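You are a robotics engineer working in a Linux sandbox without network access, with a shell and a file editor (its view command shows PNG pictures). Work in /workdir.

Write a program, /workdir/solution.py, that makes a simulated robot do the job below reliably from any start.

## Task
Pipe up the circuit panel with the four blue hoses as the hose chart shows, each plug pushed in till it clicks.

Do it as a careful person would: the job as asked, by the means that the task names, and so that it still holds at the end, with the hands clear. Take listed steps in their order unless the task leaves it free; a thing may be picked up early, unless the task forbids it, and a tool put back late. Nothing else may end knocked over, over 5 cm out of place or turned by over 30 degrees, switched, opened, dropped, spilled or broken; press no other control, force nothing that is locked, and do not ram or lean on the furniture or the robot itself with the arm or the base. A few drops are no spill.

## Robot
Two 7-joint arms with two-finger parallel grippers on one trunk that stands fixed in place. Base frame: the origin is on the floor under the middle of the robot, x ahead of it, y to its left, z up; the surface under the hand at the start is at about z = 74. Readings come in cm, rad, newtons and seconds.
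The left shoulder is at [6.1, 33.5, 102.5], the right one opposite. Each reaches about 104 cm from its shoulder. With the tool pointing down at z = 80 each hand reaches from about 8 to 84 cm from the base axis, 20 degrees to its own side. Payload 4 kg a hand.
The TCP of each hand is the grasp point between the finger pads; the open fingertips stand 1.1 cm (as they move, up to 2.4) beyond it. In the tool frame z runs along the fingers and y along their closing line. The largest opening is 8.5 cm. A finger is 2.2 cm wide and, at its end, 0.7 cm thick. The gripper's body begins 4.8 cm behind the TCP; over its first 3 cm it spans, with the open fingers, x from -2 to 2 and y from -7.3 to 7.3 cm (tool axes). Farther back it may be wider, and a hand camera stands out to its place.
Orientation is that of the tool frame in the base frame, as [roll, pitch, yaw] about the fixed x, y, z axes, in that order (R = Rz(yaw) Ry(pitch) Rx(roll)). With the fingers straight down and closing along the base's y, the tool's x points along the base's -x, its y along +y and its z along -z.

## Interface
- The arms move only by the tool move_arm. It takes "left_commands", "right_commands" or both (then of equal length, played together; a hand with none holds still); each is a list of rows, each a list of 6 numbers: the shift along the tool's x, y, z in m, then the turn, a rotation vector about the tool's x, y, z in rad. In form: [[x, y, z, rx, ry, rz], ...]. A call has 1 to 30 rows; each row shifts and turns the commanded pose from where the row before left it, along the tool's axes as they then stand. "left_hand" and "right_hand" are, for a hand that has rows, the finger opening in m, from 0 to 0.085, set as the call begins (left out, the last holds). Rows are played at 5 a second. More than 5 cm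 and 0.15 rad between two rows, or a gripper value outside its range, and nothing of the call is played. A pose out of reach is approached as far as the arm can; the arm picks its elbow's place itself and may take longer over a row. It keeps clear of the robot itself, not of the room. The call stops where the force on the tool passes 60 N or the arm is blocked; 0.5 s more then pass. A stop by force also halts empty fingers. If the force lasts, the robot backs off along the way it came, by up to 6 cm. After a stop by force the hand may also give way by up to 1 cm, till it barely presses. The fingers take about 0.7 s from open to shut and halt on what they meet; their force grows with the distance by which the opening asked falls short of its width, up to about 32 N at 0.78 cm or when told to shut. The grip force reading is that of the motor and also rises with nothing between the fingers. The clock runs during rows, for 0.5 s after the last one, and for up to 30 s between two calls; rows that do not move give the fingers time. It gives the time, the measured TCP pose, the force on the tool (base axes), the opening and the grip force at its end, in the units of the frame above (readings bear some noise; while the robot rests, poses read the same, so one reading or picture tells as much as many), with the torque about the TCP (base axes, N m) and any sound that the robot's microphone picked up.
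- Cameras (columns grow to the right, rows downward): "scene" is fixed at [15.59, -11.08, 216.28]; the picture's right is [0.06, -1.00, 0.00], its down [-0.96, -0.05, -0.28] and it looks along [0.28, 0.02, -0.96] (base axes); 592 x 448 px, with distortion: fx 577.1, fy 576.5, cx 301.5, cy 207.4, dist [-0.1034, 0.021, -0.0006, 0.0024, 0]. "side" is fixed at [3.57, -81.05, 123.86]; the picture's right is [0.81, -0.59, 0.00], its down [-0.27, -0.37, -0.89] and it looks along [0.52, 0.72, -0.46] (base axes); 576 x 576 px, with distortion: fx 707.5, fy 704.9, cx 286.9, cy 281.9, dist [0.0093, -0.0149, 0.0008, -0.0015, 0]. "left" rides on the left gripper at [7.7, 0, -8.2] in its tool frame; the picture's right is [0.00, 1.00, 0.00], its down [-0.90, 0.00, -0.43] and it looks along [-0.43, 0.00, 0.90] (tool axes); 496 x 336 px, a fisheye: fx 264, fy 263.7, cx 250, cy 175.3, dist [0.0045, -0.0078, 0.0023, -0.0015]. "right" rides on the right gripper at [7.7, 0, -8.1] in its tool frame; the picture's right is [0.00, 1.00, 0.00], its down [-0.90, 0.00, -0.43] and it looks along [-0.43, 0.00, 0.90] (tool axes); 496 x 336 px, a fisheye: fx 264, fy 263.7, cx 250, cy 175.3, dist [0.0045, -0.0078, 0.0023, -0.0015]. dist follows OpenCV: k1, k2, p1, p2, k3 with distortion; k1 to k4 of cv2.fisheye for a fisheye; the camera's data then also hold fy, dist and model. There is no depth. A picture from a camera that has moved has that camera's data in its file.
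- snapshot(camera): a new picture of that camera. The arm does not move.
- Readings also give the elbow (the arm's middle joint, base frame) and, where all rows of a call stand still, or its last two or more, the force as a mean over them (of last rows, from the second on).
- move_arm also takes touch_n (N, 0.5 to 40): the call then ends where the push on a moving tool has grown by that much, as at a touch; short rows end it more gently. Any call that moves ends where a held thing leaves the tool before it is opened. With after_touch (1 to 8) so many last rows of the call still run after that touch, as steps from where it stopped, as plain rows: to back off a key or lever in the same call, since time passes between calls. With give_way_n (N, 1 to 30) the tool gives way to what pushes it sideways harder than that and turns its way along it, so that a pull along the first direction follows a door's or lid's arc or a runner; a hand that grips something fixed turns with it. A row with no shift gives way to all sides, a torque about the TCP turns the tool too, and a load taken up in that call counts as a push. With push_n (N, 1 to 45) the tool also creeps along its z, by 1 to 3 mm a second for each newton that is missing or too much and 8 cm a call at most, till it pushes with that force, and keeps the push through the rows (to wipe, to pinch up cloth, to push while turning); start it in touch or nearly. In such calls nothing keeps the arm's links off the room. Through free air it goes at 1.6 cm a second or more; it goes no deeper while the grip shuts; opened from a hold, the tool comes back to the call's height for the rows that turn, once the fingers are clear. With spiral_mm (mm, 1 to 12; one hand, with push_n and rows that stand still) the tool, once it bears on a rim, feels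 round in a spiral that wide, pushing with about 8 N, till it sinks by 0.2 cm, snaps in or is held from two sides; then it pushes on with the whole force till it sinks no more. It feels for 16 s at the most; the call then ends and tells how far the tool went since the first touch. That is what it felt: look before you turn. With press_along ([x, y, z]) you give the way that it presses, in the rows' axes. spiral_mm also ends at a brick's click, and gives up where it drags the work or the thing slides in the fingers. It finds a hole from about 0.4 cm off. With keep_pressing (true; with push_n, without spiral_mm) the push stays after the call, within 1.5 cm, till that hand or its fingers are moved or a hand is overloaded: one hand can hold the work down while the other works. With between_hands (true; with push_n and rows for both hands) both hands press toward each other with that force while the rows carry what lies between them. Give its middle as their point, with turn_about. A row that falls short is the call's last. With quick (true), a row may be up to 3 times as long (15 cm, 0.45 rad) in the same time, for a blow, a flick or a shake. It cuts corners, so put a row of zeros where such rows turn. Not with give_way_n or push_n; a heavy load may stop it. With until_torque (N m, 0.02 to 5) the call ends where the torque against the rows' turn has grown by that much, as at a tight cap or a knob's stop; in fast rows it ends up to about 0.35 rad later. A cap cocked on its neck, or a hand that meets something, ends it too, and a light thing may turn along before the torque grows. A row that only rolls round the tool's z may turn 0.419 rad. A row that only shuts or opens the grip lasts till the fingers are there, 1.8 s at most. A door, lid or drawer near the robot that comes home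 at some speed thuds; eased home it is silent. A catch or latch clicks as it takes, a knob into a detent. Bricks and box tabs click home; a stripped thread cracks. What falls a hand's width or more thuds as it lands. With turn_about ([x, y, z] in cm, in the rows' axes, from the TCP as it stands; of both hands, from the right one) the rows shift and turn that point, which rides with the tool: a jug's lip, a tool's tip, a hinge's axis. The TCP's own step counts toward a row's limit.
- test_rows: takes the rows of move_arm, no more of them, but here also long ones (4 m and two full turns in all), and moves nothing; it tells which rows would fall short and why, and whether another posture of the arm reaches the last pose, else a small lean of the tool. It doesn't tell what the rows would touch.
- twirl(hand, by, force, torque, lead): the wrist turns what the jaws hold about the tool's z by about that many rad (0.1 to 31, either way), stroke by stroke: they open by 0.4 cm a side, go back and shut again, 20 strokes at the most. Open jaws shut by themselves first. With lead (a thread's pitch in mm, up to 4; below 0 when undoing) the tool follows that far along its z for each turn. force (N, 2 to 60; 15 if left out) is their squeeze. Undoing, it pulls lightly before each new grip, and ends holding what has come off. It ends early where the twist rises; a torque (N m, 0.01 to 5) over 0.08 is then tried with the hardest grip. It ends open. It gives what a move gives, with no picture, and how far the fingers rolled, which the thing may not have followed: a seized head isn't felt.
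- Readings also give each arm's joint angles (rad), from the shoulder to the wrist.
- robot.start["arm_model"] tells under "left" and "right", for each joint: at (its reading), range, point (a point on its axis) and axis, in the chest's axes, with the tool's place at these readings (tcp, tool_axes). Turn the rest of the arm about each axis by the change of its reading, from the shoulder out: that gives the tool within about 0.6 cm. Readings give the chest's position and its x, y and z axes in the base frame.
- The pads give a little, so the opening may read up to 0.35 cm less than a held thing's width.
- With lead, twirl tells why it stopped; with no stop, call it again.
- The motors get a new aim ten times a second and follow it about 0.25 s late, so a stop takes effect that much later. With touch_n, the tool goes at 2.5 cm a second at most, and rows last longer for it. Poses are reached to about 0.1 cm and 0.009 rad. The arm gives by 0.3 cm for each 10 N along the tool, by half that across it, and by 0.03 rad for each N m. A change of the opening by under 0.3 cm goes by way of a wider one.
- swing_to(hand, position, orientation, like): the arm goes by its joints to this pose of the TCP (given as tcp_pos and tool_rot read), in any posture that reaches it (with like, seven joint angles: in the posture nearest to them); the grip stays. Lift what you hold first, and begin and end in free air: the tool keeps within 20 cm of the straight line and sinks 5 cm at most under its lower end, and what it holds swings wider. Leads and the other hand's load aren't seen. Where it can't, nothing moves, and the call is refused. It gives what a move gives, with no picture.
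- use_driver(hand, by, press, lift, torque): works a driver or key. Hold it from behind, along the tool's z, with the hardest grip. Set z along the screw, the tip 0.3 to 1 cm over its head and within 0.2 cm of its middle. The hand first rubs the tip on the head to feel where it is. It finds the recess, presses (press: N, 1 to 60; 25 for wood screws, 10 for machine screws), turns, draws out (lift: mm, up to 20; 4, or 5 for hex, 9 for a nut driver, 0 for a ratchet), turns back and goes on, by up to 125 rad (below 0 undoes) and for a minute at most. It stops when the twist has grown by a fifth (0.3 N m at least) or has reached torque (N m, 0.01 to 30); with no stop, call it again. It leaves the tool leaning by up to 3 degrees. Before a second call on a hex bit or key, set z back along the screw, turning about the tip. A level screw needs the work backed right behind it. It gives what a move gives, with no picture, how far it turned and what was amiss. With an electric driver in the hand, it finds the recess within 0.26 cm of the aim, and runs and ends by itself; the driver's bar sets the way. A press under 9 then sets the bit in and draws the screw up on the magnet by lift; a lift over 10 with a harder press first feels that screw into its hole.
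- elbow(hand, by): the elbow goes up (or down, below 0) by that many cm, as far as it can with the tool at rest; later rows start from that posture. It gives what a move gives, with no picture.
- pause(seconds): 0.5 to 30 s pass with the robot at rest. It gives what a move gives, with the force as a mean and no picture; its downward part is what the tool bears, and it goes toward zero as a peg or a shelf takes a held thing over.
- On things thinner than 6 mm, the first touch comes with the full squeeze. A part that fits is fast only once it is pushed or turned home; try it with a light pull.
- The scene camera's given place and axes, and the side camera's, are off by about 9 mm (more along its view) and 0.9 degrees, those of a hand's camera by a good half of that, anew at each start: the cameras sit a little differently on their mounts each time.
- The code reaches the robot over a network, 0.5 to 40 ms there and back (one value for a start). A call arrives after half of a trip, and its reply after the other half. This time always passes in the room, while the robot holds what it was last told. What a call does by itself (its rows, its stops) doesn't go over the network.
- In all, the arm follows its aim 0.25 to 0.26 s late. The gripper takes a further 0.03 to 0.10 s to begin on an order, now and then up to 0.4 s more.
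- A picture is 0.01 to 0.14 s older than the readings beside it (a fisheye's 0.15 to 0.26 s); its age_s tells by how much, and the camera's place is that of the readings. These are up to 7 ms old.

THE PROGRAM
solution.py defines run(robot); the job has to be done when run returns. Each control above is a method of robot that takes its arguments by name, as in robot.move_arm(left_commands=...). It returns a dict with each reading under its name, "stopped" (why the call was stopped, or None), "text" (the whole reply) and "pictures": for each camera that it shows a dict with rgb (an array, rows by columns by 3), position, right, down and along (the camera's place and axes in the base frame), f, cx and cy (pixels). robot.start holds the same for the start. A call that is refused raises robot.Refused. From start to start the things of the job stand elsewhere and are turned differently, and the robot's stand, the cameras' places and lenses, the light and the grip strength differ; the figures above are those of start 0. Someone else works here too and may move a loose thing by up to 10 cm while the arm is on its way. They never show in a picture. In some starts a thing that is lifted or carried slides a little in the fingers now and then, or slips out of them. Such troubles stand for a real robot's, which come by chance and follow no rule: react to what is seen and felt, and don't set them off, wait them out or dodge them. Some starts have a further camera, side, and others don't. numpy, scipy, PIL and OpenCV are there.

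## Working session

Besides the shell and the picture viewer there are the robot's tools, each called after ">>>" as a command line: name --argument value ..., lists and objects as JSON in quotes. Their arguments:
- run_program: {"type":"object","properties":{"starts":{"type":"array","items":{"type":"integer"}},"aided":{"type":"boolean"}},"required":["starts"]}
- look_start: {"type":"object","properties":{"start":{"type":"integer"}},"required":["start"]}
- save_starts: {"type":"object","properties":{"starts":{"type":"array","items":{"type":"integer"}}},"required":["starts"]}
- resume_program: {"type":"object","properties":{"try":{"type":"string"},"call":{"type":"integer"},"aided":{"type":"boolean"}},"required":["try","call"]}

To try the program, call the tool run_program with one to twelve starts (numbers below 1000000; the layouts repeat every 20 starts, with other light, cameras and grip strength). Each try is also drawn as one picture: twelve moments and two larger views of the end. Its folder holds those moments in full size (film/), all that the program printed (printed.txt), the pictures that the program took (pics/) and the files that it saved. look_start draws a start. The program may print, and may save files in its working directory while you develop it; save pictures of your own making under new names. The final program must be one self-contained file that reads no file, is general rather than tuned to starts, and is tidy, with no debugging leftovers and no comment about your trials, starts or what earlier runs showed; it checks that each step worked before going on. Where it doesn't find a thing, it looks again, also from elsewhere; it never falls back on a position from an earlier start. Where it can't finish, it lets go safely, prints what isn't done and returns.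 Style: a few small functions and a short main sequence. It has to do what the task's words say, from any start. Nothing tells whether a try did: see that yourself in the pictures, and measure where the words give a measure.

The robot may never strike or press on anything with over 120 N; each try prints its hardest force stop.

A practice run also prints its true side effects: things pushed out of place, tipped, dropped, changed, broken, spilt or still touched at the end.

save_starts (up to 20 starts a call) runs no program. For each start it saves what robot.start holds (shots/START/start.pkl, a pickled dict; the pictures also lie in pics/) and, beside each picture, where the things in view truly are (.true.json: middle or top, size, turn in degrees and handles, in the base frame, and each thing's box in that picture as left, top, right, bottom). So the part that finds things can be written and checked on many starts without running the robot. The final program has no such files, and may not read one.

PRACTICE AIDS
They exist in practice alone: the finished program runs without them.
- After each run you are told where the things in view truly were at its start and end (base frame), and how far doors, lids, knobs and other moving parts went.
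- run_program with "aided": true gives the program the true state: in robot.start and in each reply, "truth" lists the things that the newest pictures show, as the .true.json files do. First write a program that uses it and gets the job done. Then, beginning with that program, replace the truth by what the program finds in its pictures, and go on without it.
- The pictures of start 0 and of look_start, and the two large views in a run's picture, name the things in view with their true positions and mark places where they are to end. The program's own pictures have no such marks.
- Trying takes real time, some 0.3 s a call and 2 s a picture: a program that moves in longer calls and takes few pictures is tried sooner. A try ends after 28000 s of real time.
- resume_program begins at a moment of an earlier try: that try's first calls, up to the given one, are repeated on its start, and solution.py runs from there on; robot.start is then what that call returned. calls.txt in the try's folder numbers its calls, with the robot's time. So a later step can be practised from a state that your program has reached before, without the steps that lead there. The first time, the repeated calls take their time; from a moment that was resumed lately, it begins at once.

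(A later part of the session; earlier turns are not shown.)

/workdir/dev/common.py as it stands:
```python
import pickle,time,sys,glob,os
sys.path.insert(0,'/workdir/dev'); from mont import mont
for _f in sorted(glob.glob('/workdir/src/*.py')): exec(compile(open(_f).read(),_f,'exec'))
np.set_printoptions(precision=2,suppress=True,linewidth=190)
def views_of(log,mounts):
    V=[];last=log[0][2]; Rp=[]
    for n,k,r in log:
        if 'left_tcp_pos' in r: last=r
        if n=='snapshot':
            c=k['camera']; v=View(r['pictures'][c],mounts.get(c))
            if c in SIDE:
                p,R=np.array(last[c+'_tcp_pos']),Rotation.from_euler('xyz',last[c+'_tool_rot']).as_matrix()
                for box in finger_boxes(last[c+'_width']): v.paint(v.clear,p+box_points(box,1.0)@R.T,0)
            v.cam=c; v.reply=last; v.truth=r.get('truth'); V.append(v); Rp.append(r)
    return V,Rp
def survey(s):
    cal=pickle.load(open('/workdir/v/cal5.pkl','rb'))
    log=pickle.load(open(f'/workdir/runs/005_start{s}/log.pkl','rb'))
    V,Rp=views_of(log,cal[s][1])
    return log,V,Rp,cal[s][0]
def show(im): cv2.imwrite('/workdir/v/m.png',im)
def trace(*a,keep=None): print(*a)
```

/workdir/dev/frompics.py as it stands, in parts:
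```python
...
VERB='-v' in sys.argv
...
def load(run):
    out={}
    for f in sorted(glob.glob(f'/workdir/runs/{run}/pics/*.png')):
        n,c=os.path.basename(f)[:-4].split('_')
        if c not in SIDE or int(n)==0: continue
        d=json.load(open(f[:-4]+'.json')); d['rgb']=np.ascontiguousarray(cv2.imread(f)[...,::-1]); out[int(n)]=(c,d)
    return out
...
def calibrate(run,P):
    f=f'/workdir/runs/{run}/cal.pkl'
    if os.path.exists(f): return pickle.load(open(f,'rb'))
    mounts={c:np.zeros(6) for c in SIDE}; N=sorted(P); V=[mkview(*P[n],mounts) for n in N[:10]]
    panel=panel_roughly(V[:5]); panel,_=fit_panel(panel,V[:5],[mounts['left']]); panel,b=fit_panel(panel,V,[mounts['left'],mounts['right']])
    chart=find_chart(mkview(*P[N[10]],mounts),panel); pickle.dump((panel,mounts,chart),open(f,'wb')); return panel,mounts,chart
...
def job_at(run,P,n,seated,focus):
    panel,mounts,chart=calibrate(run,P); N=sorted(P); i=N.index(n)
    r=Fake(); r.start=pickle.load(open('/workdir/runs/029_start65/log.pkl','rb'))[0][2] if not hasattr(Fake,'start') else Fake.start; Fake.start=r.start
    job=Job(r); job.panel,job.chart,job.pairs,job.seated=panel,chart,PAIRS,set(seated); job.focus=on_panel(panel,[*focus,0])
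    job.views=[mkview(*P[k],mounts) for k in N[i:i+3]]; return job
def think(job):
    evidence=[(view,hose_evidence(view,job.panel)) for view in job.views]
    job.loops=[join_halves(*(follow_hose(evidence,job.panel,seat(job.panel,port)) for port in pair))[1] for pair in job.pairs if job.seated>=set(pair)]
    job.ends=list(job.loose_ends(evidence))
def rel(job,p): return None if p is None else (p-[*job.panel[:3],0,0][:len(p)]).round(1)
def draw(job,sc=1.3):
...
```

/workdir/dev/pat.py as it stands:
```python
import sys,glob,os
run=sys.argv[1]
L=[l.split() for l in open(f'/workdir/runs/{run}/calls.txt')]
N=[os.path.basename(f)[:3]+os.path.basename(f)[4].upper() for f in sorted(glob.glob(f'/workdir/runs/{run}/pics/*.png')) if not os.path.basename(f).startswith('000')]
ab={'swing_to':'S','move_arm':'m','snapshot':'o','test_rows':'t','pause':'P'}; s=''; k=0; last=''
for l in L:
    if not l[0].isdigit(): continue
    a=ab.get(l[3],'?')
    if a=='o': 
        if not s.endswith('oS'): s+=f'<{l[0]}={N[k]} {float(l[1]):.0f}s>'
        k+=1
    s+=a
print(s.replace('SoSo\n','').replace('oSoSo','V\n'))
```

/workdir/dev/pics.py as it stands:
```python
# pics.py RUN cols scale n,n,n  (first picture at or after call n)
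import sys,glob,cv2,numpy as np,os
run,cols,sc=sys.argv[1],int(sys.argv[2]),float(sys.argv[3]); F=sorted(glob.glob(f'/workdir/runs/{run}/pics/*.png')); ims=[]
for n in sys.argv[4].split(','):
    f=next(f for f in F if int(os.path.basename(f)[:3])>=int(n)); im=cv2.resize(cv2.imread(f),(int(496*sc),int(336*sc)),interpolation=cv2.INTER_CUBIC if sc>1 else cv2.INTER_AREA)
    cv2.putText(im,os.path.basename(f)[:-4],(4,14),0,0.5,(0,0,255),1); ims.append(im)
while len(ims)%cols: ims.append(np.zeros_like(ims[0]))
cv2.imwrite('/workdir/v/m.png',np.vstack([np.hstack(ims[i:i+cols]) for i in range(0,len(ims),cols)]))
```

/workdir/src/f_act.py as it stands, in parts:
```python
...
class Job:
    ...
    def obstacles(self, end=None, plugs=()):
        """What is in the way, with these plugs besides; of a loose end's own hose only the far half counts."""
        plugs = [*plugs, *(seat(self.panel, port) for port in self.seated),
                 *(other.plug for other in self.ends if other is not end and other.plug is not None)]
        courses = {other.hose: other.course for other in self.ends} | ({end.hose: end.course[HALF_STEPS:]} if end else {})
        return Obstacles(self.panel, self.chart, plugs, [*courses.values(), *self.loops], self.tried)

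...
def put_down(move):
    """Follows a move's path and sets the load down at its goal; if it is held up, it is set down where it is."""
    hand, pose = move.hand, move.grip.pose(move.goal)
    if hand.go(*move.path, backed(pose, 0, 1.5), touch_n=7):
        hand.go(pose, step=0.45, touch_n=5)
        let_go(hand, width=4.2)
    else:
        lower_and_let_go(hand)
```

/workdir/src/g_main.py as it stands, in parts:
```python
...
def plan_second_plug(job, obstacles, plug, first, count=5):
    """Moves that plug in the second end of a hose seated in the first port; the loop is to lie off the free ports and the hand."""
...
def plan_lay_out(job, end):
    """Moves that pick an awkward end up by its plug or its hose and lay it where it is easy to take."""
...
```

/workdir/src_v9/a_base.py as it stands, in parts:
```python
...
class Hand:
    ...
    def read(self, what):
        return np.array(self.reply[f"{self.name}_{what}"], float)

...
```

View /workdir/v/m.png

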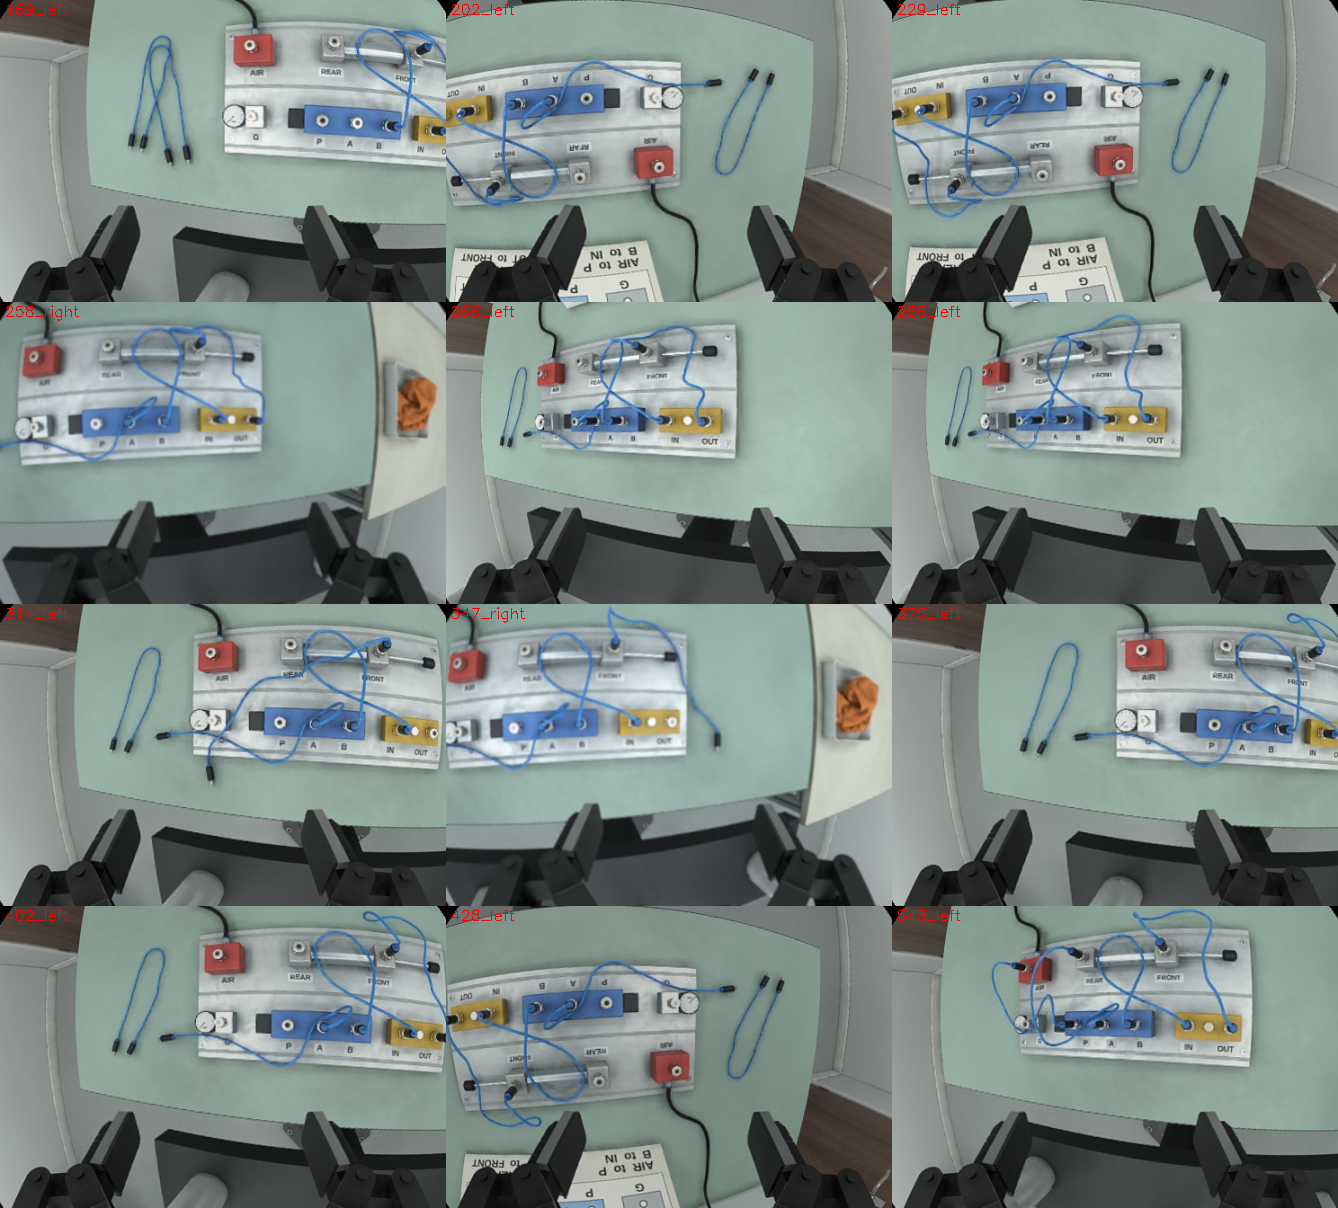

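```bash
cd /workdir; cat > dev/t68.py <<'E'
exec(open('/workdir/dev/frompics.py').read())
run='032_start89'; P=load(run); VERB=True; ims=[]
for n in (202,210,229,237,258,266,286,294,375,383,402,409,428):
    job=job_at(run,P,n,{'A','B','IN','OUT','FRONT'},(0,0)); think(job)
    print(n,[(None if e.plug is None else rel(job,e.plug)[:2].tolist(),e.port) for e in job.ends]); 
    if n in(202,258): ims+=draw(job)
    if n==202:
        e=[e for e in job.ends if e.port][0]; m=plan_second_plug(job,job.obstacles(e),e.plug,e.port); print('  second',[(x.hand.name,round(float(x.cost),1)) for x in m])
cv2.imwrite('v/m.png',np.hstack([np.vstack(ims[:3]),np.vstack(ims[3:])]))
E
python dev/t68.py; python dev/pat.py 032_start70 | tr '\n' ' '
```

```text
ratings {(0, 1): -0.1, (0, 2): 0.3, (1, 2): -0.13}
gaps [(1.4, 1, 3)]
202 [([-5.1, 37.2], None), ([-2.7, 27.9], 'A'), ([-4.8, 42.1], None)]
  second []
ratings {}
gaps [(1.1, 0, 1)]
210 [([-2.7, 27.7], 'A')]
ratings {(0, 1): -0.1, (0, 2): -0.14, (1, 2): 0.3}
gaps [(1.4, 0, 3)]
229 [([-2.7, 27.9], 'A'), ([-5.1, 37.2], None), ([-4.7, 42.0], None)]
ratings {(0, 1): -0.15}
gaps [(1.3, 0, 2), (35.7, 1, 2)]
237 [([-2.8, 27.8], 'A'), ([-4.8, 34.4], None)]
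ratings {}
258 [(None, 'A')]
ratings {}
gaps [(1.0, 0, 1)]
266 [([-2.8, 27.8], 'A')]
ratings {}
gaps [(1.0, 0, 1)]
286 [([-2.8, 27.8], 'A')]
ratings {}
gaps [(1.0, 0, 1)]
294 [([-2.7, 27.8], 'A')]
ratings {(0, 1): -0.09, (0, 2): -0.12, (1, 2): 0.31}
gaps [(1.5, 0, 3)]
375 [([-2.8, 27.9], 'A'), ([-5.1, 37.2], None), ([-4.7, 42.0], None)]
ratings {}
gaps [(1.0, 0, 1)]
383 [([-2.8, 27.8], 'A')]
ratings {(0, 1): -0.11, (0, 2): -0.13, (1, 2): 0.3}
gaps [(1.3, 0, 3)]
402 [([-2.8, 27.9], 'A'), ([-5.1, 37.2], None), ([-4.8, 42.0], None)]
ratings {(0, 1): -0.13}
gaps [(0.8, 0, 2), (35.3, 1, 2)]
409 [([-2.8, 27.9], 'A'), ([-5.1, 37.1], None)]
ratings {(0, 1): -0.1, (0, 2): 0.29, (1, 2): -0.13}
gaps [(1.3, 1, 3)]
428 [([-5.2, 37.2], None), ([-2.8, 27.9], 'A'), ([-4.8, 42.0], None)]
SS<3=004L 10s>V SoSoSS<14=019R 38s>V SV mS<27=036R 77s>V Stm<35=046R 102s>ommmmmStPmm<46=061R 151s>otmmmmmmmmS<57=075R 186s>V mS<64=084R 217s>V SStmmmmmmmmmSmS<84=109R 304s>V Stm<92=118R 334s>ommmmmmmmS<102=129R 353s>V Stm<110=138R 380s>ommmmmmmmS<120=148R 399s>V Stm<128=157R 428s>ommmmmm<135=165R 442s>otmmmmmmmmS<146=177R 478s>V Stm<154=186R 506s>ommmmmSStPmm<166=201R 559s>otmmmmmmmmS<177=213R 595s>V Stm<185=222R 622s>ommmmmm<192=229R 636s>otmmmmmmmSmS<204=242L 673s>V Stm<212=251L 699s>ommmmmStPmm<223=263L 732s>otmmmmmmmmS<234=275L 764s>V Stm<242=283L 792s>ommmmmm<249=291L 805s>otmmmmmmmmS<260=302L 838s>V Stm<268=311L 857s>ommmmmStPmm<279=323L 892s>otmmmmmmmmS<290=334L 925s>V Stm<298=343L 945s>ommmmmm<305=350L 958s>otmmmmmmmmS<316=362L 996s>V SS 
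```

View /workdir/v/m.png

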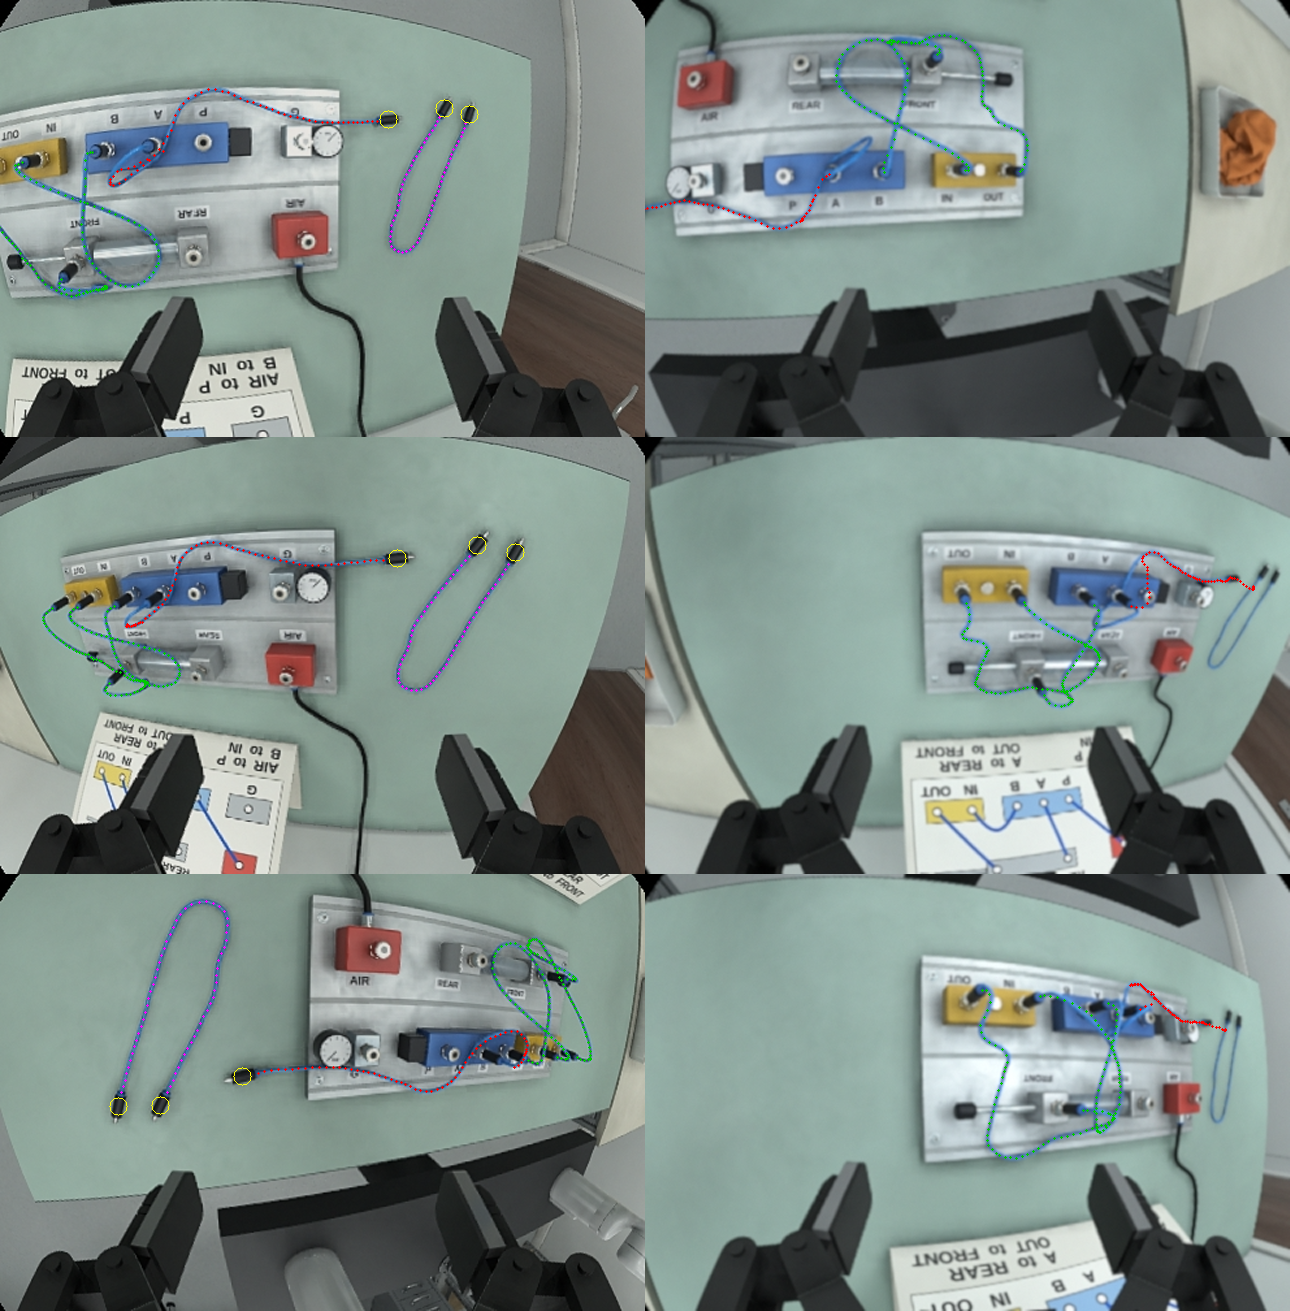

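```bash
cd /workdir; rm -rf src_v10; cp -r src src_v10; diff -rq src src_v9; python dev/pics.py 032_start70 3 0.9 75,84,109,129,148,177
```

```text
Files src/d_hoses.py and src_v9/d_hoses.py differ
Files src/e_plan.py and src_v9/e_plan.py differ
Files src/f_act.py and src_v9/f_act.py differ
Files src/g_main.py and src_v9/g_main.py differ
```

View /workdir/v/m.png

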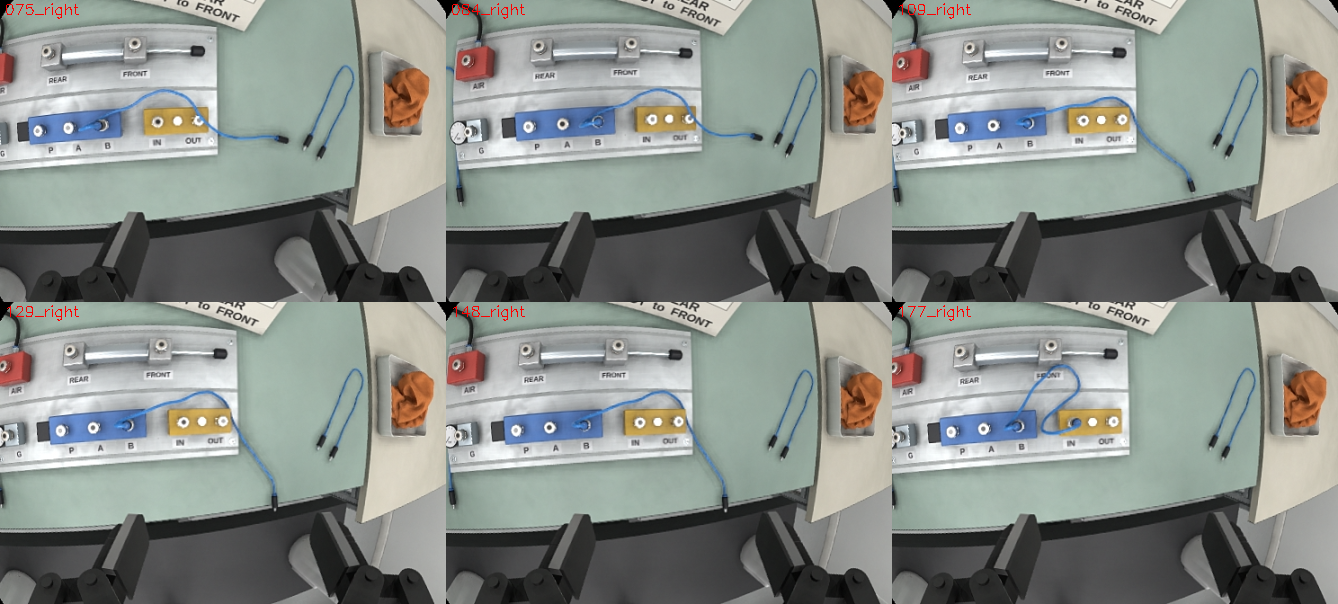

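```bash
cd /workdir; cat > dev/t69.py <<'E'
exec(open('/workdir/dev/frompics.py').read())
run='032_start70'; P=load(run); VERB=False; print(calibrate(run,P)[0])
for n in (75,84,109,129,148):
    job=job_at(run,P,n,{'B'},(0,-30)); think(job)
    print(n,[(None if e.plug is None else rel(job,e.plug).tolist(),e.port) for e in job.ends if e.port or e.plug[1]<0]); 
    e=[e for e in job.ends if e.port][0]
    if e.plug is None: continue
    m=plan_second_plug(job,job.obstacles(e),e.plug,e.port); print('  second',[(x.hand.name,round(float(x.cost),1)) for x in m[:2]])
    if not m: print('   lay out',[(x.hand.name,round(float(x.cost),1),rel(job,x.plug)[:2].tolist(),rel(job,x.goal)[[0,1,3]].tolist()) for x in plan_lay_out(job,e)[:2]])
E
python dev/t69.py; python dev/pics.py 032_start70 2 1.0 118,138,157,131
```

```text
[37.14  8.16 74.02  0.22]
75 [([-4.3, -43.1, 0.6, 147.6, 0.0], None), ([-3.9, -36.5, 0.6, 257.9, 0.0], 'B'), ([-6.9, -47.2, 0.6, 146.9, 0.0], None)]
  second [('right', 0.8), ('right', 0.9)]
84 [([-3.8, -36.6, 0.6, 256.8, 0.0], 'B'), ([-4.3, -43.1, 0.6, 147.4, 0.0], None), ([-6.9, -47.2, 0.6, 147.0, 0.0], None)]
  second [('right', 1.0), ('right', 1.0)]
109 [([-13.9, -36.4, 0.6, 204.5, 0.0], 'B'), ([-4.3, -43.1, 0.6, 147.2, 0.0], None), ([-6.9, -47.1, 0.6, 147.6, 0.0], None)]
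  second [('right', 3.0), ('right', 3.1)]
129 [([-4.3, -43.0, 0.6, 147.0, 0.0], None), ([-16.2, -31.5, 0.6, 189.3, 0.0], 'B'), ([-6.9, -47.1, 0.6, 150.5, 0.0], None)]
  second [('right', 0.1), ('right', 0.1)]
148 [([-4.3, -43.1, 0.6, 146.8, 0.0], None), ([-7.0, -47.1, 0.6, 146.1, 0.0], None), ([-16.3, -31.0, 0.6, 190.8, 0.0], 'B')]
  second [('right', 0.1), ('right', 0.1)]
```

View /workdir/v/m.png

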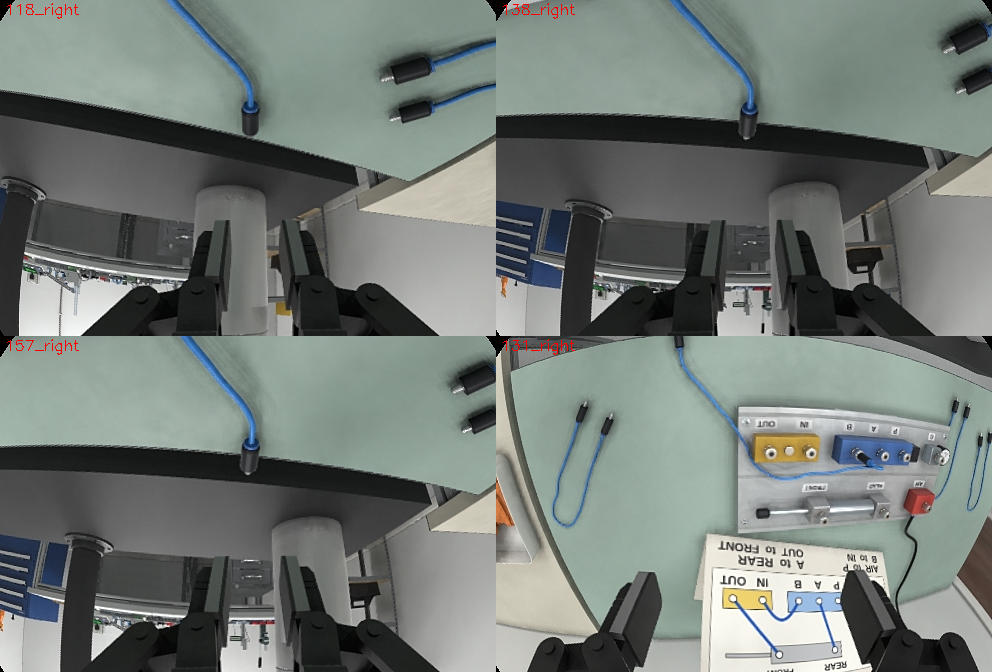

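```bash
cd /workdir; python - <<'E'
import glob,pickle,numpy as np,os
n=0;F=[]
for d in sorted(glob.glob('runs/019_*')+glob.glob('runs/02[79]_*')+glob.glob('runs/03[013]_*')):
    log=pickle.load(open(d+'/log.pkl','rb'))
    for i,(name,k,r) in enumerate(log):
        if name=='move_arm' and k.get('touch_n')==7:
            n+=1; h='left' if 'left_commands' in k else 'right'; f=np.linalg.norm(r[h+'_ft_force']); F.append(f)
            if r['stopped']: print(os.path.basename(d),i,r['stopped'][:70],np.round(r[h+'_ft_force'],1))
print(n,np.percentile(F,[50,90,100]).round(1))
E
```

```text
019_start76 469 stopped in row 15 (left hand): the force on the tool changed by as muc [ 0.3  2.3 -1.8]
019_start76 526 stopped in row 1 (left hand): the force on the tool changed by as much [ 1.2 -0.1 -2. ]
60 [0.9 1.4 6. ]
```

```bash
cd /workdir; sed -i 's/backed(pose, 0, 1.5), touch_n=7)/backed(pose, 0, 1.5), touch_n=4)/' src/f_act.py; grep -n "1.5), touch_n" src/f_act.py; python dev/build.py
```

```text
315:    if hand.go(*move.path, backed(pose, 0, 1.5), touch_n=4):
1399 lines
```

>>> run_program --starts '[105,109,110,134,139,128,116,112,93,95,97,98]'

```text
start 105: the program ran to its end; ended at 748 s after 262 calls; force stops 0; side effects: none; picture: runs/034_start105/film.png
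truly, at the start (base frame, cm): air hose middle [39.0, 39.3, 74.3]; hose plug middle [28.1, 46.7, 74.6], turned -114.0 degrees; hose plug middle [26.2, 42.3, 74.6], turned -114.0 degrees; air hose middle [32.4, 27.5, 74.3]; hose plug middle [24.1, 19.8, 74.6], turned -62.0 degrees; hose plug middle [26.4, 15.5, 74.6], turned -62.0 degrees; air hose middle [53.6, -24.8, 74.3]; hose plug middle [40.6, -26.4, 74.6], turned -72.0 degrees; hose plug middle [42.0, -30.9, 74.6], turned -72.0 degrees; air hose middle [45.1, -36.0, 74.3]; hose plug middle [32.1, -34.3, 74.6], turned -87.0 degrees; hose plug middle [32.4, -39.1, 74.6], turned -87.0 degrees; hose chart middle [71.6, -3.8, 87.3], turned -72.0 degrees
truly, at the end (base frame, cm): air hose middle [42.6, 15.1, 80.8]; hose plug middle [37.1, 8.2, 81.0], turned 112.0 degrees; hose plug middle [47.8, 18.5, 81.4], turned -34.0 degrees; air hose middle [35.7, 3.1, 81.7]; hose plug middle [37.1, 3.2, 81.0], turned 130.0 degrees; hose plug middle [48.1, 6.5, 82.0], turned -38.0 degrees; air hose middle [44.9, -7.0, 83.3]; hose plug middle [37.1, -9.7, 80.4], turned -137.0 degrees; hose plug middle [37.1, -1.8, 81.0], turned -98.0 degrees; air hose middle [47.7, -15.3, 81.2]; hose plug middle [48.1, -6.5, 82.0], turned -154.0 degrees; hose plug middle [37.1, -15.8, 80.4], turned 23.0 degrees; orange t-shirt middle [45.2, -75.9, 78.0]
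truly, parts that move: light switch rocker turns from -7 (shut) to 7 (open) degrees: 7 at the start, 7 to 7 on the way, 7 at the end
REAR to A is done.
B to IN is done.
FRONT to OUT is done.
AIR to P is done.
sim 748 real 1359 cpu 87

start 109: the program ran to its end; ended at 763 s after 258 calls; force stops 0; side effects: none; picture: runs/034_start109/film.png
truly, at the start (base frame, cm): air hose middle [49.2, 50.2, 74.3]; hose plug middle [37.0, 55.4, 74.6], turned -105.0 degrees; hose plug middle [36.7, 52.1, 74.7], turned -109.0 degrees; air hose middle [47.1, 46.6, 74.3]; hose plug middle [34.1, 45.6, 74.6], turned -74.0 degrees; hose plug middle [35.0, 41.6, 74.6], turned -79.0 degrees; air hose middle [53.3, -25.0, 74.3]; hose plug middle [43.4, -16.4, 74.6], turned -120.0 degrees; hose plug middle [41.0, -20.5, 74.6], turned -120.0 degrees; air hose middle [42.7, -13.5, 75.2]; hose plug middle [30.4, -17.9, 74.6], turned -56.0 degrees; hose plug middle [33.1, -21.9, 74.6], turned -56.0 degrees; hose chart middle [78.7, 6.2, 87.3], turned -92.0 degrees
truly, at the end (base frame, cm): air hose middle [47.6, 25.4, 80.9]; hose plug middle [42.1, 18.2, 81.0], turned 112.0 degrees; hose plug middle [52.8, 28.5, 81.4], turned -31.0 degrees; air hose middle [43.0, 15.6, 81.1]; hose plug middle [53.1, 16.5, 82.0], turned 7.0 degrees; hose plug middle [42.1, 13.2, 81.0], turned 173.0 degrees; air hose middle [47.8, 1.7, 82.3]; hose plug middle [42.1, -5.8, 80.4], turned -159.0 degrees; hose plug middle [53.1, 3.5, 82.0], turned -14.0 degrees; air hose middle [49.4, 7.2, 83.4]; hose plug middle [42.1, 0.2, 80.4], turned -158.0 degrees; hose plug middle [42.1, 8.2, 81.0], turned -90.0 degrees; orange t-shirt middle [50.2, -65.9, 78.0]
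truly, parts that move: light switch rocker turns from -7 (shut) to 7 (open) degrees: 7 at the start, 7 to 7 on the way, 7 at the end
FRONT to OUT is done.
B to IN is done.
REAR to A is done.
AIR to P is done.
sim 763 real 1349 cpu 83

start 110: the program ran to its end; ended at 816 s after 261 calls; force stops 0; side effects: none; picture: runs/034_start110/film.png
truly, at the start (base frame, cm): air hose middle [44.2, 50.2, 74.3]; hose plug middle [31.2, 48.7, 74.6], turned -73.0 degrees; hose plug middle [32.6, 44.1, 74.6], turned -73.0 degrees; air hose middle [39.3, 32.1, 74.3]; hose plug middle [26.6, 35.1, 74.6], turned -96.0 degrees; hose plug middle [26.1, 30.3, 74.6], turned -96.0 degrees; air hose middle [37.4, -18.0, 74.3]; hose plug middle [24.0, -18.9, 74.6], turned -57.0 degrees; hose plug middle [26.6, -22.9, 74.6], turned -57.0 degrees; air hose middle [41.8, -43.8, 74.3]; hose plug middle [32.3, -34.7, 74.6], turned -123.0 degrees; hose plug middle [29.7, -38.7, 74.6], turned -123.0 degrees; hose chart middle [67.9, -2.3, 87.3], turned -104.0 degrees; light switch rocker middle [88.5, 47.0, 114.3], turned to 7.0 degrees (shut -7.0, open 7.0)
truly, at the end (base frame, cm): air hose middle [45.7, 18.9, 81.8]; hose plug middle [47.8, 23.5, 81.4], turned -163.0 degrees; hose plug middle [37.1, 13.2, 81.0], turned -22.0 degrees; air hose middle [44.9, 15.7, 82.1]; hose plug middle [48.1, 11.5, 82.0], turned -47.0 degrees; hose plug middle [37.1, 8.2, 81.0], turned -68.0 degrees; air hose middle [32.4, -1.1, 81.1]; hose plug middle [37.1, 3.2, 81.0], turned -80.0 degrees; hose plug middle [37.1, -4.8, 80.4], turned 38.0 degrees; air hose middle [48.2, -5.2, 80.9]; hose plug middle [37.1, -10.8, 80.4], turned 159.0 degrees; hose plug middle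 [48.1, -1.5, 82.0], turned -48.0 degrees; orange t-shirt middle [45.2, -70.9, 78.0]
truly, parts that move: light switch rocker turns from -7 (shut) to 7 (open) degrees: 7 at the start, 7 to 7 on the way, 7 at the end
FRONT to OUT is done.
B to IN is done.
REAR to A is done.
AIR to P is done.
sim 816 real 1329 cpu 98

start 134: the program ran to its end; ended at 989 s after 321 calls; force stops 0; side effects: none; picture: runs/034_start134/film.png
truly, at the start (base frame, cm): air hose middle [40.8, 33.5, 74.3]; hose plug middle [28.4, 37.8, 74.6], turned -99.0 degrees; hose plug middle [27.6, 33.1, 74.6], turned -99.0 degrees; air hose middle [31.0, 21.8, 74.3]; hose plug middle [27.3, 15.6, 74.6], turned -101.0 degrees; hose plug middle [26.3, 10.9, 74.6], turned -101.0 degrees; air hose middle [37.9, -28.4, 74.3]; hose plug middle [24.4, -28.8, 74.6], turned -68.0 degrees; hose plug middle [26.2, -33.3, 74.6], turned -68.0 degrees; air hose middle [42.1, -54.6, 74.3]; hose plug middle [33.3, -44.9, 74.6], turned -127.0 degrees; hose plug middle [30.4, -48.7, 74.6], turned -127.0 degrees; hose chart middle [72.7, -7.5, 87.3], turned -84.0 degrees; light switch rocker middle [88.6, 37.0, 114.3], turned to 7.0 degrees (shut -7.0, open 7.0)
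truly, at the end (base frame, cm): air hose middle [41.6, 13.6, 84.7]; hose plug middle [47.8, 13.5, 81.4], turned -25.0 degrees; hose plug middle [37.1, 3.2, 81.0], turned -113.0 degrees; air hose middle [48.8, -3.0, 79.9]; hose plug middle [48.1, 1.5, 82.1], turned 169.0 degrees; hose plug middle [37.1, -1.8, 81.0], turned 150.0 degrees; air hose middle [30.9, -13.1, 81.1]; hose plug middle [37.1, -6.8, 81.0], turned 7.0 degrees; hose plug middle [37.1, -14.8, 80.4], turned -150.0 degrees; air hose middle [47.7, -20.1, 81.7]; hose plug middle [37.1, -20.8, 80.4], turned -113.0 degrees; hose plug middle [48.1, -11.5, 82.0], turned -137.0 degrees
truly, parts that move: light switch rocker turns from -7 (shut) to 7 (open) degrees: 7 at the start, 7 to 7 on the way, 7 at the end
B to IN is done.
REAR to A is done.
FRONT to OUT is done.
AIR to P is done.
sim 988 real 1668 cpu 135

start 139: the program ran to its end; ended at 926 s after 295 calls; force stops 0; side effects: none; picture: runs/034_start139/film.png
truly, at the start (base frame, cm): air hose middle [55.0, 44.9, 74.3]; hose plug middle [43.7, 51.7, 74.6], turned -111.0 degrees; hose plug middle [42.0, 47.2, 74.6], turned -111.0 degrees; air hose middle [45.3, 41.3, 74.3]; hose plug middle [32.0, 43.6, 74.6], turned -69.0 degrees; hose plug middle [33.8, 39.1, 74.6], turned -69.0 degrees; air hose middle [47.5, -23.5, 74.3]; hose plug middle [36.7, -16.1, 74.6], turned -114.0 degrees; hose plug middle [34.7, -20.5, 74.6], turned -115.0 degrees; air hose middle [40.2, -19.8, 74.4]; hose plug middle [30.2, -12.1, 74.6], turned -114.0 degrees; hose plug middle [27.1, -16.0, 74.6], turned -113.0 degrees; hose chart middle [69.8, 1.8, 87.3], turned -100.0 degrees
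truly, at the end (base frame, cm): air hose middle [42.4, 25.6, 82.1]; hose plug middle [37.1, 18.2, 81.0], turned 156.0 degrees; hose plug middle [47.8, 28.5, 81.4], turned -30.0 degrees; air hose middle [46.1, 17.6, 81.1]; hose plug middle [48.1, 16.5, 82.0], turned -26.0 degrees; hose plug middle [37.1, 13.2, 81.0], turned -22.0 degrees; air hose middle [47.5, -4.8, 81.5]; hose plug middle [48.1, 3.5, 82.0], turned -135.0 degrees; hose plug middle [37.1, -5.8, 80.4], turned 67.0 degrees; air hose middle [44.9, 6.7, 82.6]; hose plug middle [37.1, 0.2, 80.4], turned -122.0 degrees; hose plug middle [37.1, 8.2, 81.0], turned -63.0 degrees; orange t-shirt middle [45.2, -65.9, 78.0]; shirt basket middle [45.0, -65.5, 76.5], turned -90.0 degrees
FRONT to OUT is done.
B to IN is done.
REAR to A is done.
AIR to P is done.
sim 926 real 1585 cpu 130

start 128: the program ran to its end; ended at 900 s after 294 calls; force stops 0; side effects: none; picture: runs/034_start128/film.png
truly, at the start (base frame, cm): air hose middle [52.1, 49.9, 74.3]; hose plug middle [38.9, 49.0, 74.6], turned -75.0 degrees; hose plug middle [40.2, 44.3, 74.6], turned -75.0 degrees; air hose middle [48.9, 38.9, 74.3]; hose plug middle [35.8, 38.0, 74.6], turned -75.0 degrees; hose plug middle [37.1, 33.3, 74.6], turned -75.0 degrees; air hose middle [54.9, -23.2, 74.3]; hose plug middle [42.0, -20.4, 74.6], turned -88.0 degrees; hose plug middle [42.1, -25.2, 74.6], turned -88.0 degrees; air hose middle [41.1, -32.4, 74.3]; hose plug middle [28.3, -29.1, 74.6], turned -94.0 degrees; hose plug middle [28.0, -33.9, 74.6], turned -94.0 degrees; hose chart middle [67.1, -0.5, 87.3], turned -101.0 degrees
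truly, at the end (base frame, cm): air hose middle [38.9, 19.7, 81.1]; hose plug middle [47.8, 23.5, 81.4], turned -36.0 degrees; hose plug middle [37.1, 13.2, 81.0], turned -98.0 degrees; air hose middle [37.4, 11.7, 81.9]; hose plug middle [48.1, 11.5, 82.0], turned -32.0 degrees; hose plug middle [37.1, 8.2, 81.0], turned -157.0 degrees; air hose middle [35.9, 2.1, 81.7]; hose plug middle [37.1, -4.8, 80.4], turned -171.0 degrees; hose plug middle [37.1, 3.2, 81.0], turned 9.0 degrees; air hose middle [44.8, -5.5, 80.9]; hose plug middle [37.1, -10.8, 80.4], turned -161.0 degrees; hose plug middle [48.1, -1.5, 82.0], turned -29.0 degrees; orange t-shirt middle [45.2, -70.9, 78.0]
FRONT to OUT is done.
B to IN is done.
REAR to A is done.
AIR to P is done.
sim 900 real 1487 cpu 101

start 116: the program ran to its end; ended at 742 s after 261 calls; force stops 0; side effects: none; picture: runs/034_start116/film.png
truly, at the start (base frame, cm): air hose middle [55.0, 35.4, 74.3]; hose plug middle [41.9, 37.2, 74.6], turned -87.0 degrees; hose plug middle [42.2, 32.4, 74.6], turned -87.0 degrees; air hose middle [44.8, 26.3, 74.3]; hose plug middle [32.0, 29.1, 74.6], turned -91.0 degrees; hose plug middle [31.9, 24.3, 74.6], turned -91.0 degrees; air hose middle [42.3, -20.5, 76.1]; hose plug middle [30.1, -23.7, 74.6], turned -62.0 degrees; hose plug middle [32.4, -27.9, 74.6], turned -62.0 degrees; air hose middle [53.2, -38.2, 74.3]; hose plug middle [40.6, -41.8, 74.6], turned -64.0 degrees; hose plug middle [42.7, -46.1, 74.6], turned -64.0 degrees; hose chart middle [79.5, -11.8, 87.3], turned -97.0 degrees
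truly, at the end (base frame, cm): air hose middle [53.9, 5.6, 83.0]; hose plug middle [52.8, 13.5, 81.4], turned -48.0 degrees; hose plug middle [42.1, 3.2, 81.0], turned -23.0 degrees; air hose middle [46.4, -2.5, 82.1]; hose plug middle [42.1, -1.8, 81.0], turned -166.0 degrees; hose plug middle [53.1, 1.5, 82.0], turned -9.0 degrees; air hose middle [48.7, -13.4, 81.3]; hose plug middle [42.1, -14.8, 80.4], turned 143.0 degrees; hose plug middle [42.1, -6.8, 81.1], turned -131.0 degrees; air hose middle [53.3, -20.1, 81.4]; hose plug middle [53.1, -11.5, 82.0], turned -127.0 degrees; hose plug middle [42.1, -20.8, 80.4], turned 8.0 degrees
FRONT to OUT is done.
B to IN is done.
REAR to A is done.
AIR to P is done.
sim 742 real 1252 cpu 84

start 112: the program ran to its end; ended at 3055 s after 941 calls; force stops 0; side effects: none; picture: runs/034_start112/film.png
truly, at the start (base frame, cm): air hose middle [48.1, 58.0, 74.3]; hose plug middle [35.3, 54.7, 74.6], turned -65.0 degrees; hose plug middle [37.3, 50.4, 74.6], turned -65.0 degrees; air hose middle [41.1, 36.8, 74.3]; hose plug middle [30.6, 35.3, 74.6], turned -103.0 degrees; hose plug middle [29.4, 30.6, 74.6], turned -103.0 degrees; air hose middle [61.0, -22.9, 74.3]; hose plug middle [49.5, -16.5, 74.6], turned -108.0 degrees; hose plug middle [48.0, -21.1, 74.6], turned -108.0 degrees; air hose middle [50.9, -27.3, 74.3]; hose plug middle [37.4, -27.0, 74.6], turned -60.0 degrees; hose plug middle [39.9, -31.2, 74.6], turned -60.0 degrees
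truly, at the end (base frame, cm): air hose middle [25.1, 1.8, 4.1]; hose plug middle [22.0, 1.3, 5.5], turned 52.0 degrees; hose plug middle [15.2, 11.7, 5.2], turned 82.0 degrees; air hose middle [46.1, 19.9, 80.1]; hose plug middle [53.1, 16.5, 82.0], turned 98.0 degrees; hose plug middle [42.1, 13.2, 81.0], turned -73.0 degrees; air hose middle [29.8, 6.9, 73.0]; hose plug middle [24.6, 6.4, 52.9], turned 3.0 degrees; hose plug middle [42.0, 8.1, 81.4], turned -118.0 degrees; air hose middle [53.4, -3.2, 81.1]; hose plug middle [53.1, 3.5, 82.0], turned 23.0 degrees; hose plug middle [42.1, -5.8, 80.4], turned 22.0 degrees; orange t-shirt middle [50.2, -65.9, 78.0]
B to IN is NOT done: no plug in B and IN.
FRONT to OUT is done.
AIR to P is NOT done: no plug in AIR and P.
REAR to A is done.
sim 3055 real 8825 cpu 360

start 93: the program ran to its end; ended at 1066 s after 372 calls; force stops 0; side effects: none; picture: runs/034_start93/film.png
truly, at the start (base frame, cm): air hose middle [42.9, 51.4, 74.3]; hose plug middle [29.7, 51.9, 74.6], turned -82.0 degrees; hose plug middle [30.4, 47.1, 74.6], turned -82.0 degrees; air hose middle [36.0, 37.6, 74.3]; hose plug middle [24.1, 35.4, 74.6], turned -84.0 degrees; hose plug middle [24.6, 30.6, 74.6], turned -84.0 degrees; air hose middle [49.5, -15.2, 74.3]; hose plug middle [36.2, -12.8, 74.6], turned -78.0 degrees; hose plug middle [37.2, -17.5, 74.6], turned -78.0 degrees; air hose middle [45.8, -28.9, 74.3]; hose plug middle [34.9, -21.6, 74.6], turned -113.0 degrees; hose plug middle [33.0, -26.0, 74.6], turned -113.0 degrees; hose chart middle [71.3, 4.6, 87.3], turned -105.0 degrees; light switch rocker middle [88.6, 52.0, 114.3], turned to 7.0 degrees (shut -7.0, open 7.0)
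truly, at the end (base frame, cm): air hose middle [45.4, 16.9, 81.6]; hose plug middle [37.1, 18.2, 81.0], turned 85.0 degrees; hose plug middle [47.8, 28.5, 81.4], turned -36.0 degrees; air hose middle [44.1, 15.7, 80.6]; hose plug middle [48.1, 16.5, 82.0], turned -123.0 degrees; hose plug middle [37.1, 13.2, 81.0], turned -22.0 degrees; air hose middle [41.0, 9.0, 80.5]; hose plug middle [37.1, 0.2, 80.4], turned -154.0 degrees; hose plug middle [37.1, 8.2, 81.0], turned 15.0 degrees; air hose middle [47.9, -5.3, 81.8]; hose plug middle [37.1, -5.8, 80.4], turned -157.0 degrees; hose plug middle [48.1, 3.5, 82.0], turned -141.0 degrees; orange t-shirt middle [45.2, -65.9, 78.0]; shirt basket middle [45.0, -65.5, 76.5], turned -90.0 degrees
truly, parts that move: light switch rocker turns from -7 (shut) to 7 (open) degrees: 7 at the start, 7 to 7 on the way, 7 at the end
FRONT to OUT is done.
B to IN is done.
REAR to A is done.
AIR to P is done.
sim 1066 real 1941 cpu 136

start 95: the program ran to its end; ended at 753 s after 263 calls; force stops 0; side effects: none; picture: runs/034_start95/film.png
truly, at the start (base frame, cm): air hose middle [46.1, 45.7, 74.3]; hose plug middle [34.2, 40.1, 74.6], turned -54.0 degrees; hose plug middle [37.0, 36.2, 74.6], turned -54.0 degrees; air hose middle [49.5, 27.2, 74.3]; hose plug middle [36.7, 30.0, 74.6], turned -92.0 degrees; hose plug middle [36.5, 25.2, 74.6], turned -92.0 degrees; air hose middle [51.2, -28.7, 74.9]; hose plug middle [38.1, -28.4, 74.6], turned -79.0 degrees; hose plug middle [39.1, -33.1, 74.6], turned -79.0 degrees; air hose middle [45.6, -34.9, 74.3]; hose plug middle [33.5, -40.0, 74.6], turned -57.0 degrees; hose plug middle [36.1, -44.0, 74.6], turned -57.0 degrees; hose chart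 middle [78.1, -2.5, 87.3], turned -83.0 degrees
truly, at the end (base frame, cm): air hose middle [45.6, 14.6, 86.1]; hose plug middle [52.8, 13.5, 81.4], turned -33.0 degrees; hose plug middle [42.1, 3.3, 81.1], turned -112.0 degrees; air hose middle [42.8, -2.1, 83.1]; hose plug middle [53.1, 1.5, 82.0], turned -44.0 degrees; hose plug middle [42.1, -1.8, 81.0], turned -158.0 degrees; air hose middle [45.2, -12.0, 80.5]; hose plug middle [42.1, -6.8, 81.0], turned -8.0 degrees; hose plug middle [42.1, -14.8, 80.4], turned -137.0 degrees; air hose middle [53.1, -20.2, 81.2]; hose plug middle [53.1, -11.5, 82.0], turned -137.0 degrees; hose plug middle [42.1, -20.8, 80.4], turned 9.0 degrees
truly, parts that move: light switch rocker turns from -7 (shut) to 7 (open) degrees: 7 at the start, 7 to 7 on the way, 7 at the end
FRONT to OUT is done.
B to IN is done.
REAR to A is done.
AIR to P is done.
sim 753 real 1354 cpu 84

start 97: the program ran to its end; ended at 784 s after 276 calls; force stops 0; side effects: none; picture: runs/034_start97/film.png
truly, at the start (base frame, cm): air hose middle [45.8, 40.2, 74.3]; hose plug middle [33.3, 44.3, 74.6], turned -98.0 degrees; hose plug middle [32.7, 39.6, 74.6], turned -98.0 degrees; air hose middle [40.9, 29.0, 74.3]; hose plug middle [30.6, 23.9, 74.6], turned -72.0 degrees; hose plug middle [32.1, 19.3, 74.6], turned -72.0 degrees; air hose middle [53.5, -29.4, 74.3]; hose plug middle [40.9, -25.7, 74.6], turned -96.0 degrees; hose plug middle [40.4, -30.4, 74.6], turned -96.0 degrees; air hose middle [47.9, -43.7, 74.3]; hose plug middle [38.7, -34.3, 74.6], turned -125.0 degrees; hose plug middle [36.0, -38.3, 74.6], turned -125.0 degrees; hose chart middle [74.0, -6.2, 87.3], turned -91.0 degrees
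truly, at the end (base frame, cm): air hose middle [48.4, 17.8, 81.1]; hose plug middle [42.1, 8.2, 81.0], turned 157.0 degrees; hose plug middle [52.8, 18.5, 81.4], turned -49.0 degrees; air hose middle [44.0, 5.5, 81.9]; hose plug middle [53.1, 6.5, 82.0], turned -29.0 degrees; hose plug middle [42.1, 3.2, 81.0], turned -159.0 degrees; air hose middle [49.8, -4.0, 82.0]; hose plug middle [42.1, -1.8, 81.0], turned -68.0 degrees; hose plug middle [42.1, -9.8, 80.4], turned -113.0 degrees; air hose middle [52.9, -14.9, 81.5]; hose plug middle [53.1, -6.5, 82.0], turned -129.0 degrees; hose plug middle [42.1, -15.8, 80.4], turned 51.0 degrees
FRONT to OUT is done.
B to IN is done.
REAR to A is done.
AIR to P is done.
sim 784 real 1308 cpu 88

start 98: the program ran to its end; ended at 743 s after 262 calls; force stops 0; side effects: none; picture: runs/034_start98/film.png
truly, at the start (base frame, cm): air hose middle [54.9, 38.3, 74.3]; hose plug middle [42.0, 40.5, 74.6], turned -89.0 degrees; hose plug middle [42.0, 35.7, 74.6], turned -89.0 degrees; air hose middle [47.3, 29.7, 74.3]; hose plug middle [34.5, 32.7, 74.6], turned -93.0 degrees; hose plug middle [34.3, 27.9, 74.6], turned -93.0 degrees; air hose middle [38.5, -17.2, 76.2]; hose plug middle [26.0, -17.5, 74.6], turned -76.0 degrees; hose plug middle [27.1, -22.2, 74.6], turned -76.0 degrees; air hose middle [38.5, -27.4, 74.3]; hose plug middle [25.4, -28.3, 74.6], turned -75.0 degrees; hose plug middle [26.6, -33.0, 74.6], turned -75.0 degrees; hose chart middle [68.5, 0.0, 87.3], turned -101.0 degrees
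truly, at the end (base frame, cm): air hose middle [39.9, 14.8, 81.3]; hose plug middle [47.8, 18.5, 81.4], turned -34.0 degrees; hose plug middle [37.1, 8.2, 81.0], turned -68.0 degrees; air hose middle [38.0, 3.3, 82.8]; hose plug middle [48.1, 6.5, 82.0], turned -53.0 degrees; hose plug middle [37.1, 3.2, 81.0], turned -157.0 degrees; air hose middle [40.5, -11.8, 80.5]; hose plug middle [37.1, -1.8, 81.0], turned -1.0 degrees; hose plug middle [37.1, -9.8, 80.4], turned -153.0 degrees; air hose middle [47.4, -15.2, 81.7]; hose plug middle [37.1, -15.8, 80.4], turned -112.0 degrees; hose plug middle [48.1, -6.5, 82.0], turned -158.0 degrees; orange t-shirt middle [45.2, -75.9, 78.0]
FRONT to OUT is done.
B to IN is done.
REAR to A is done.
AIR to P is done.
sim 743 real 1279 cpu 94
```

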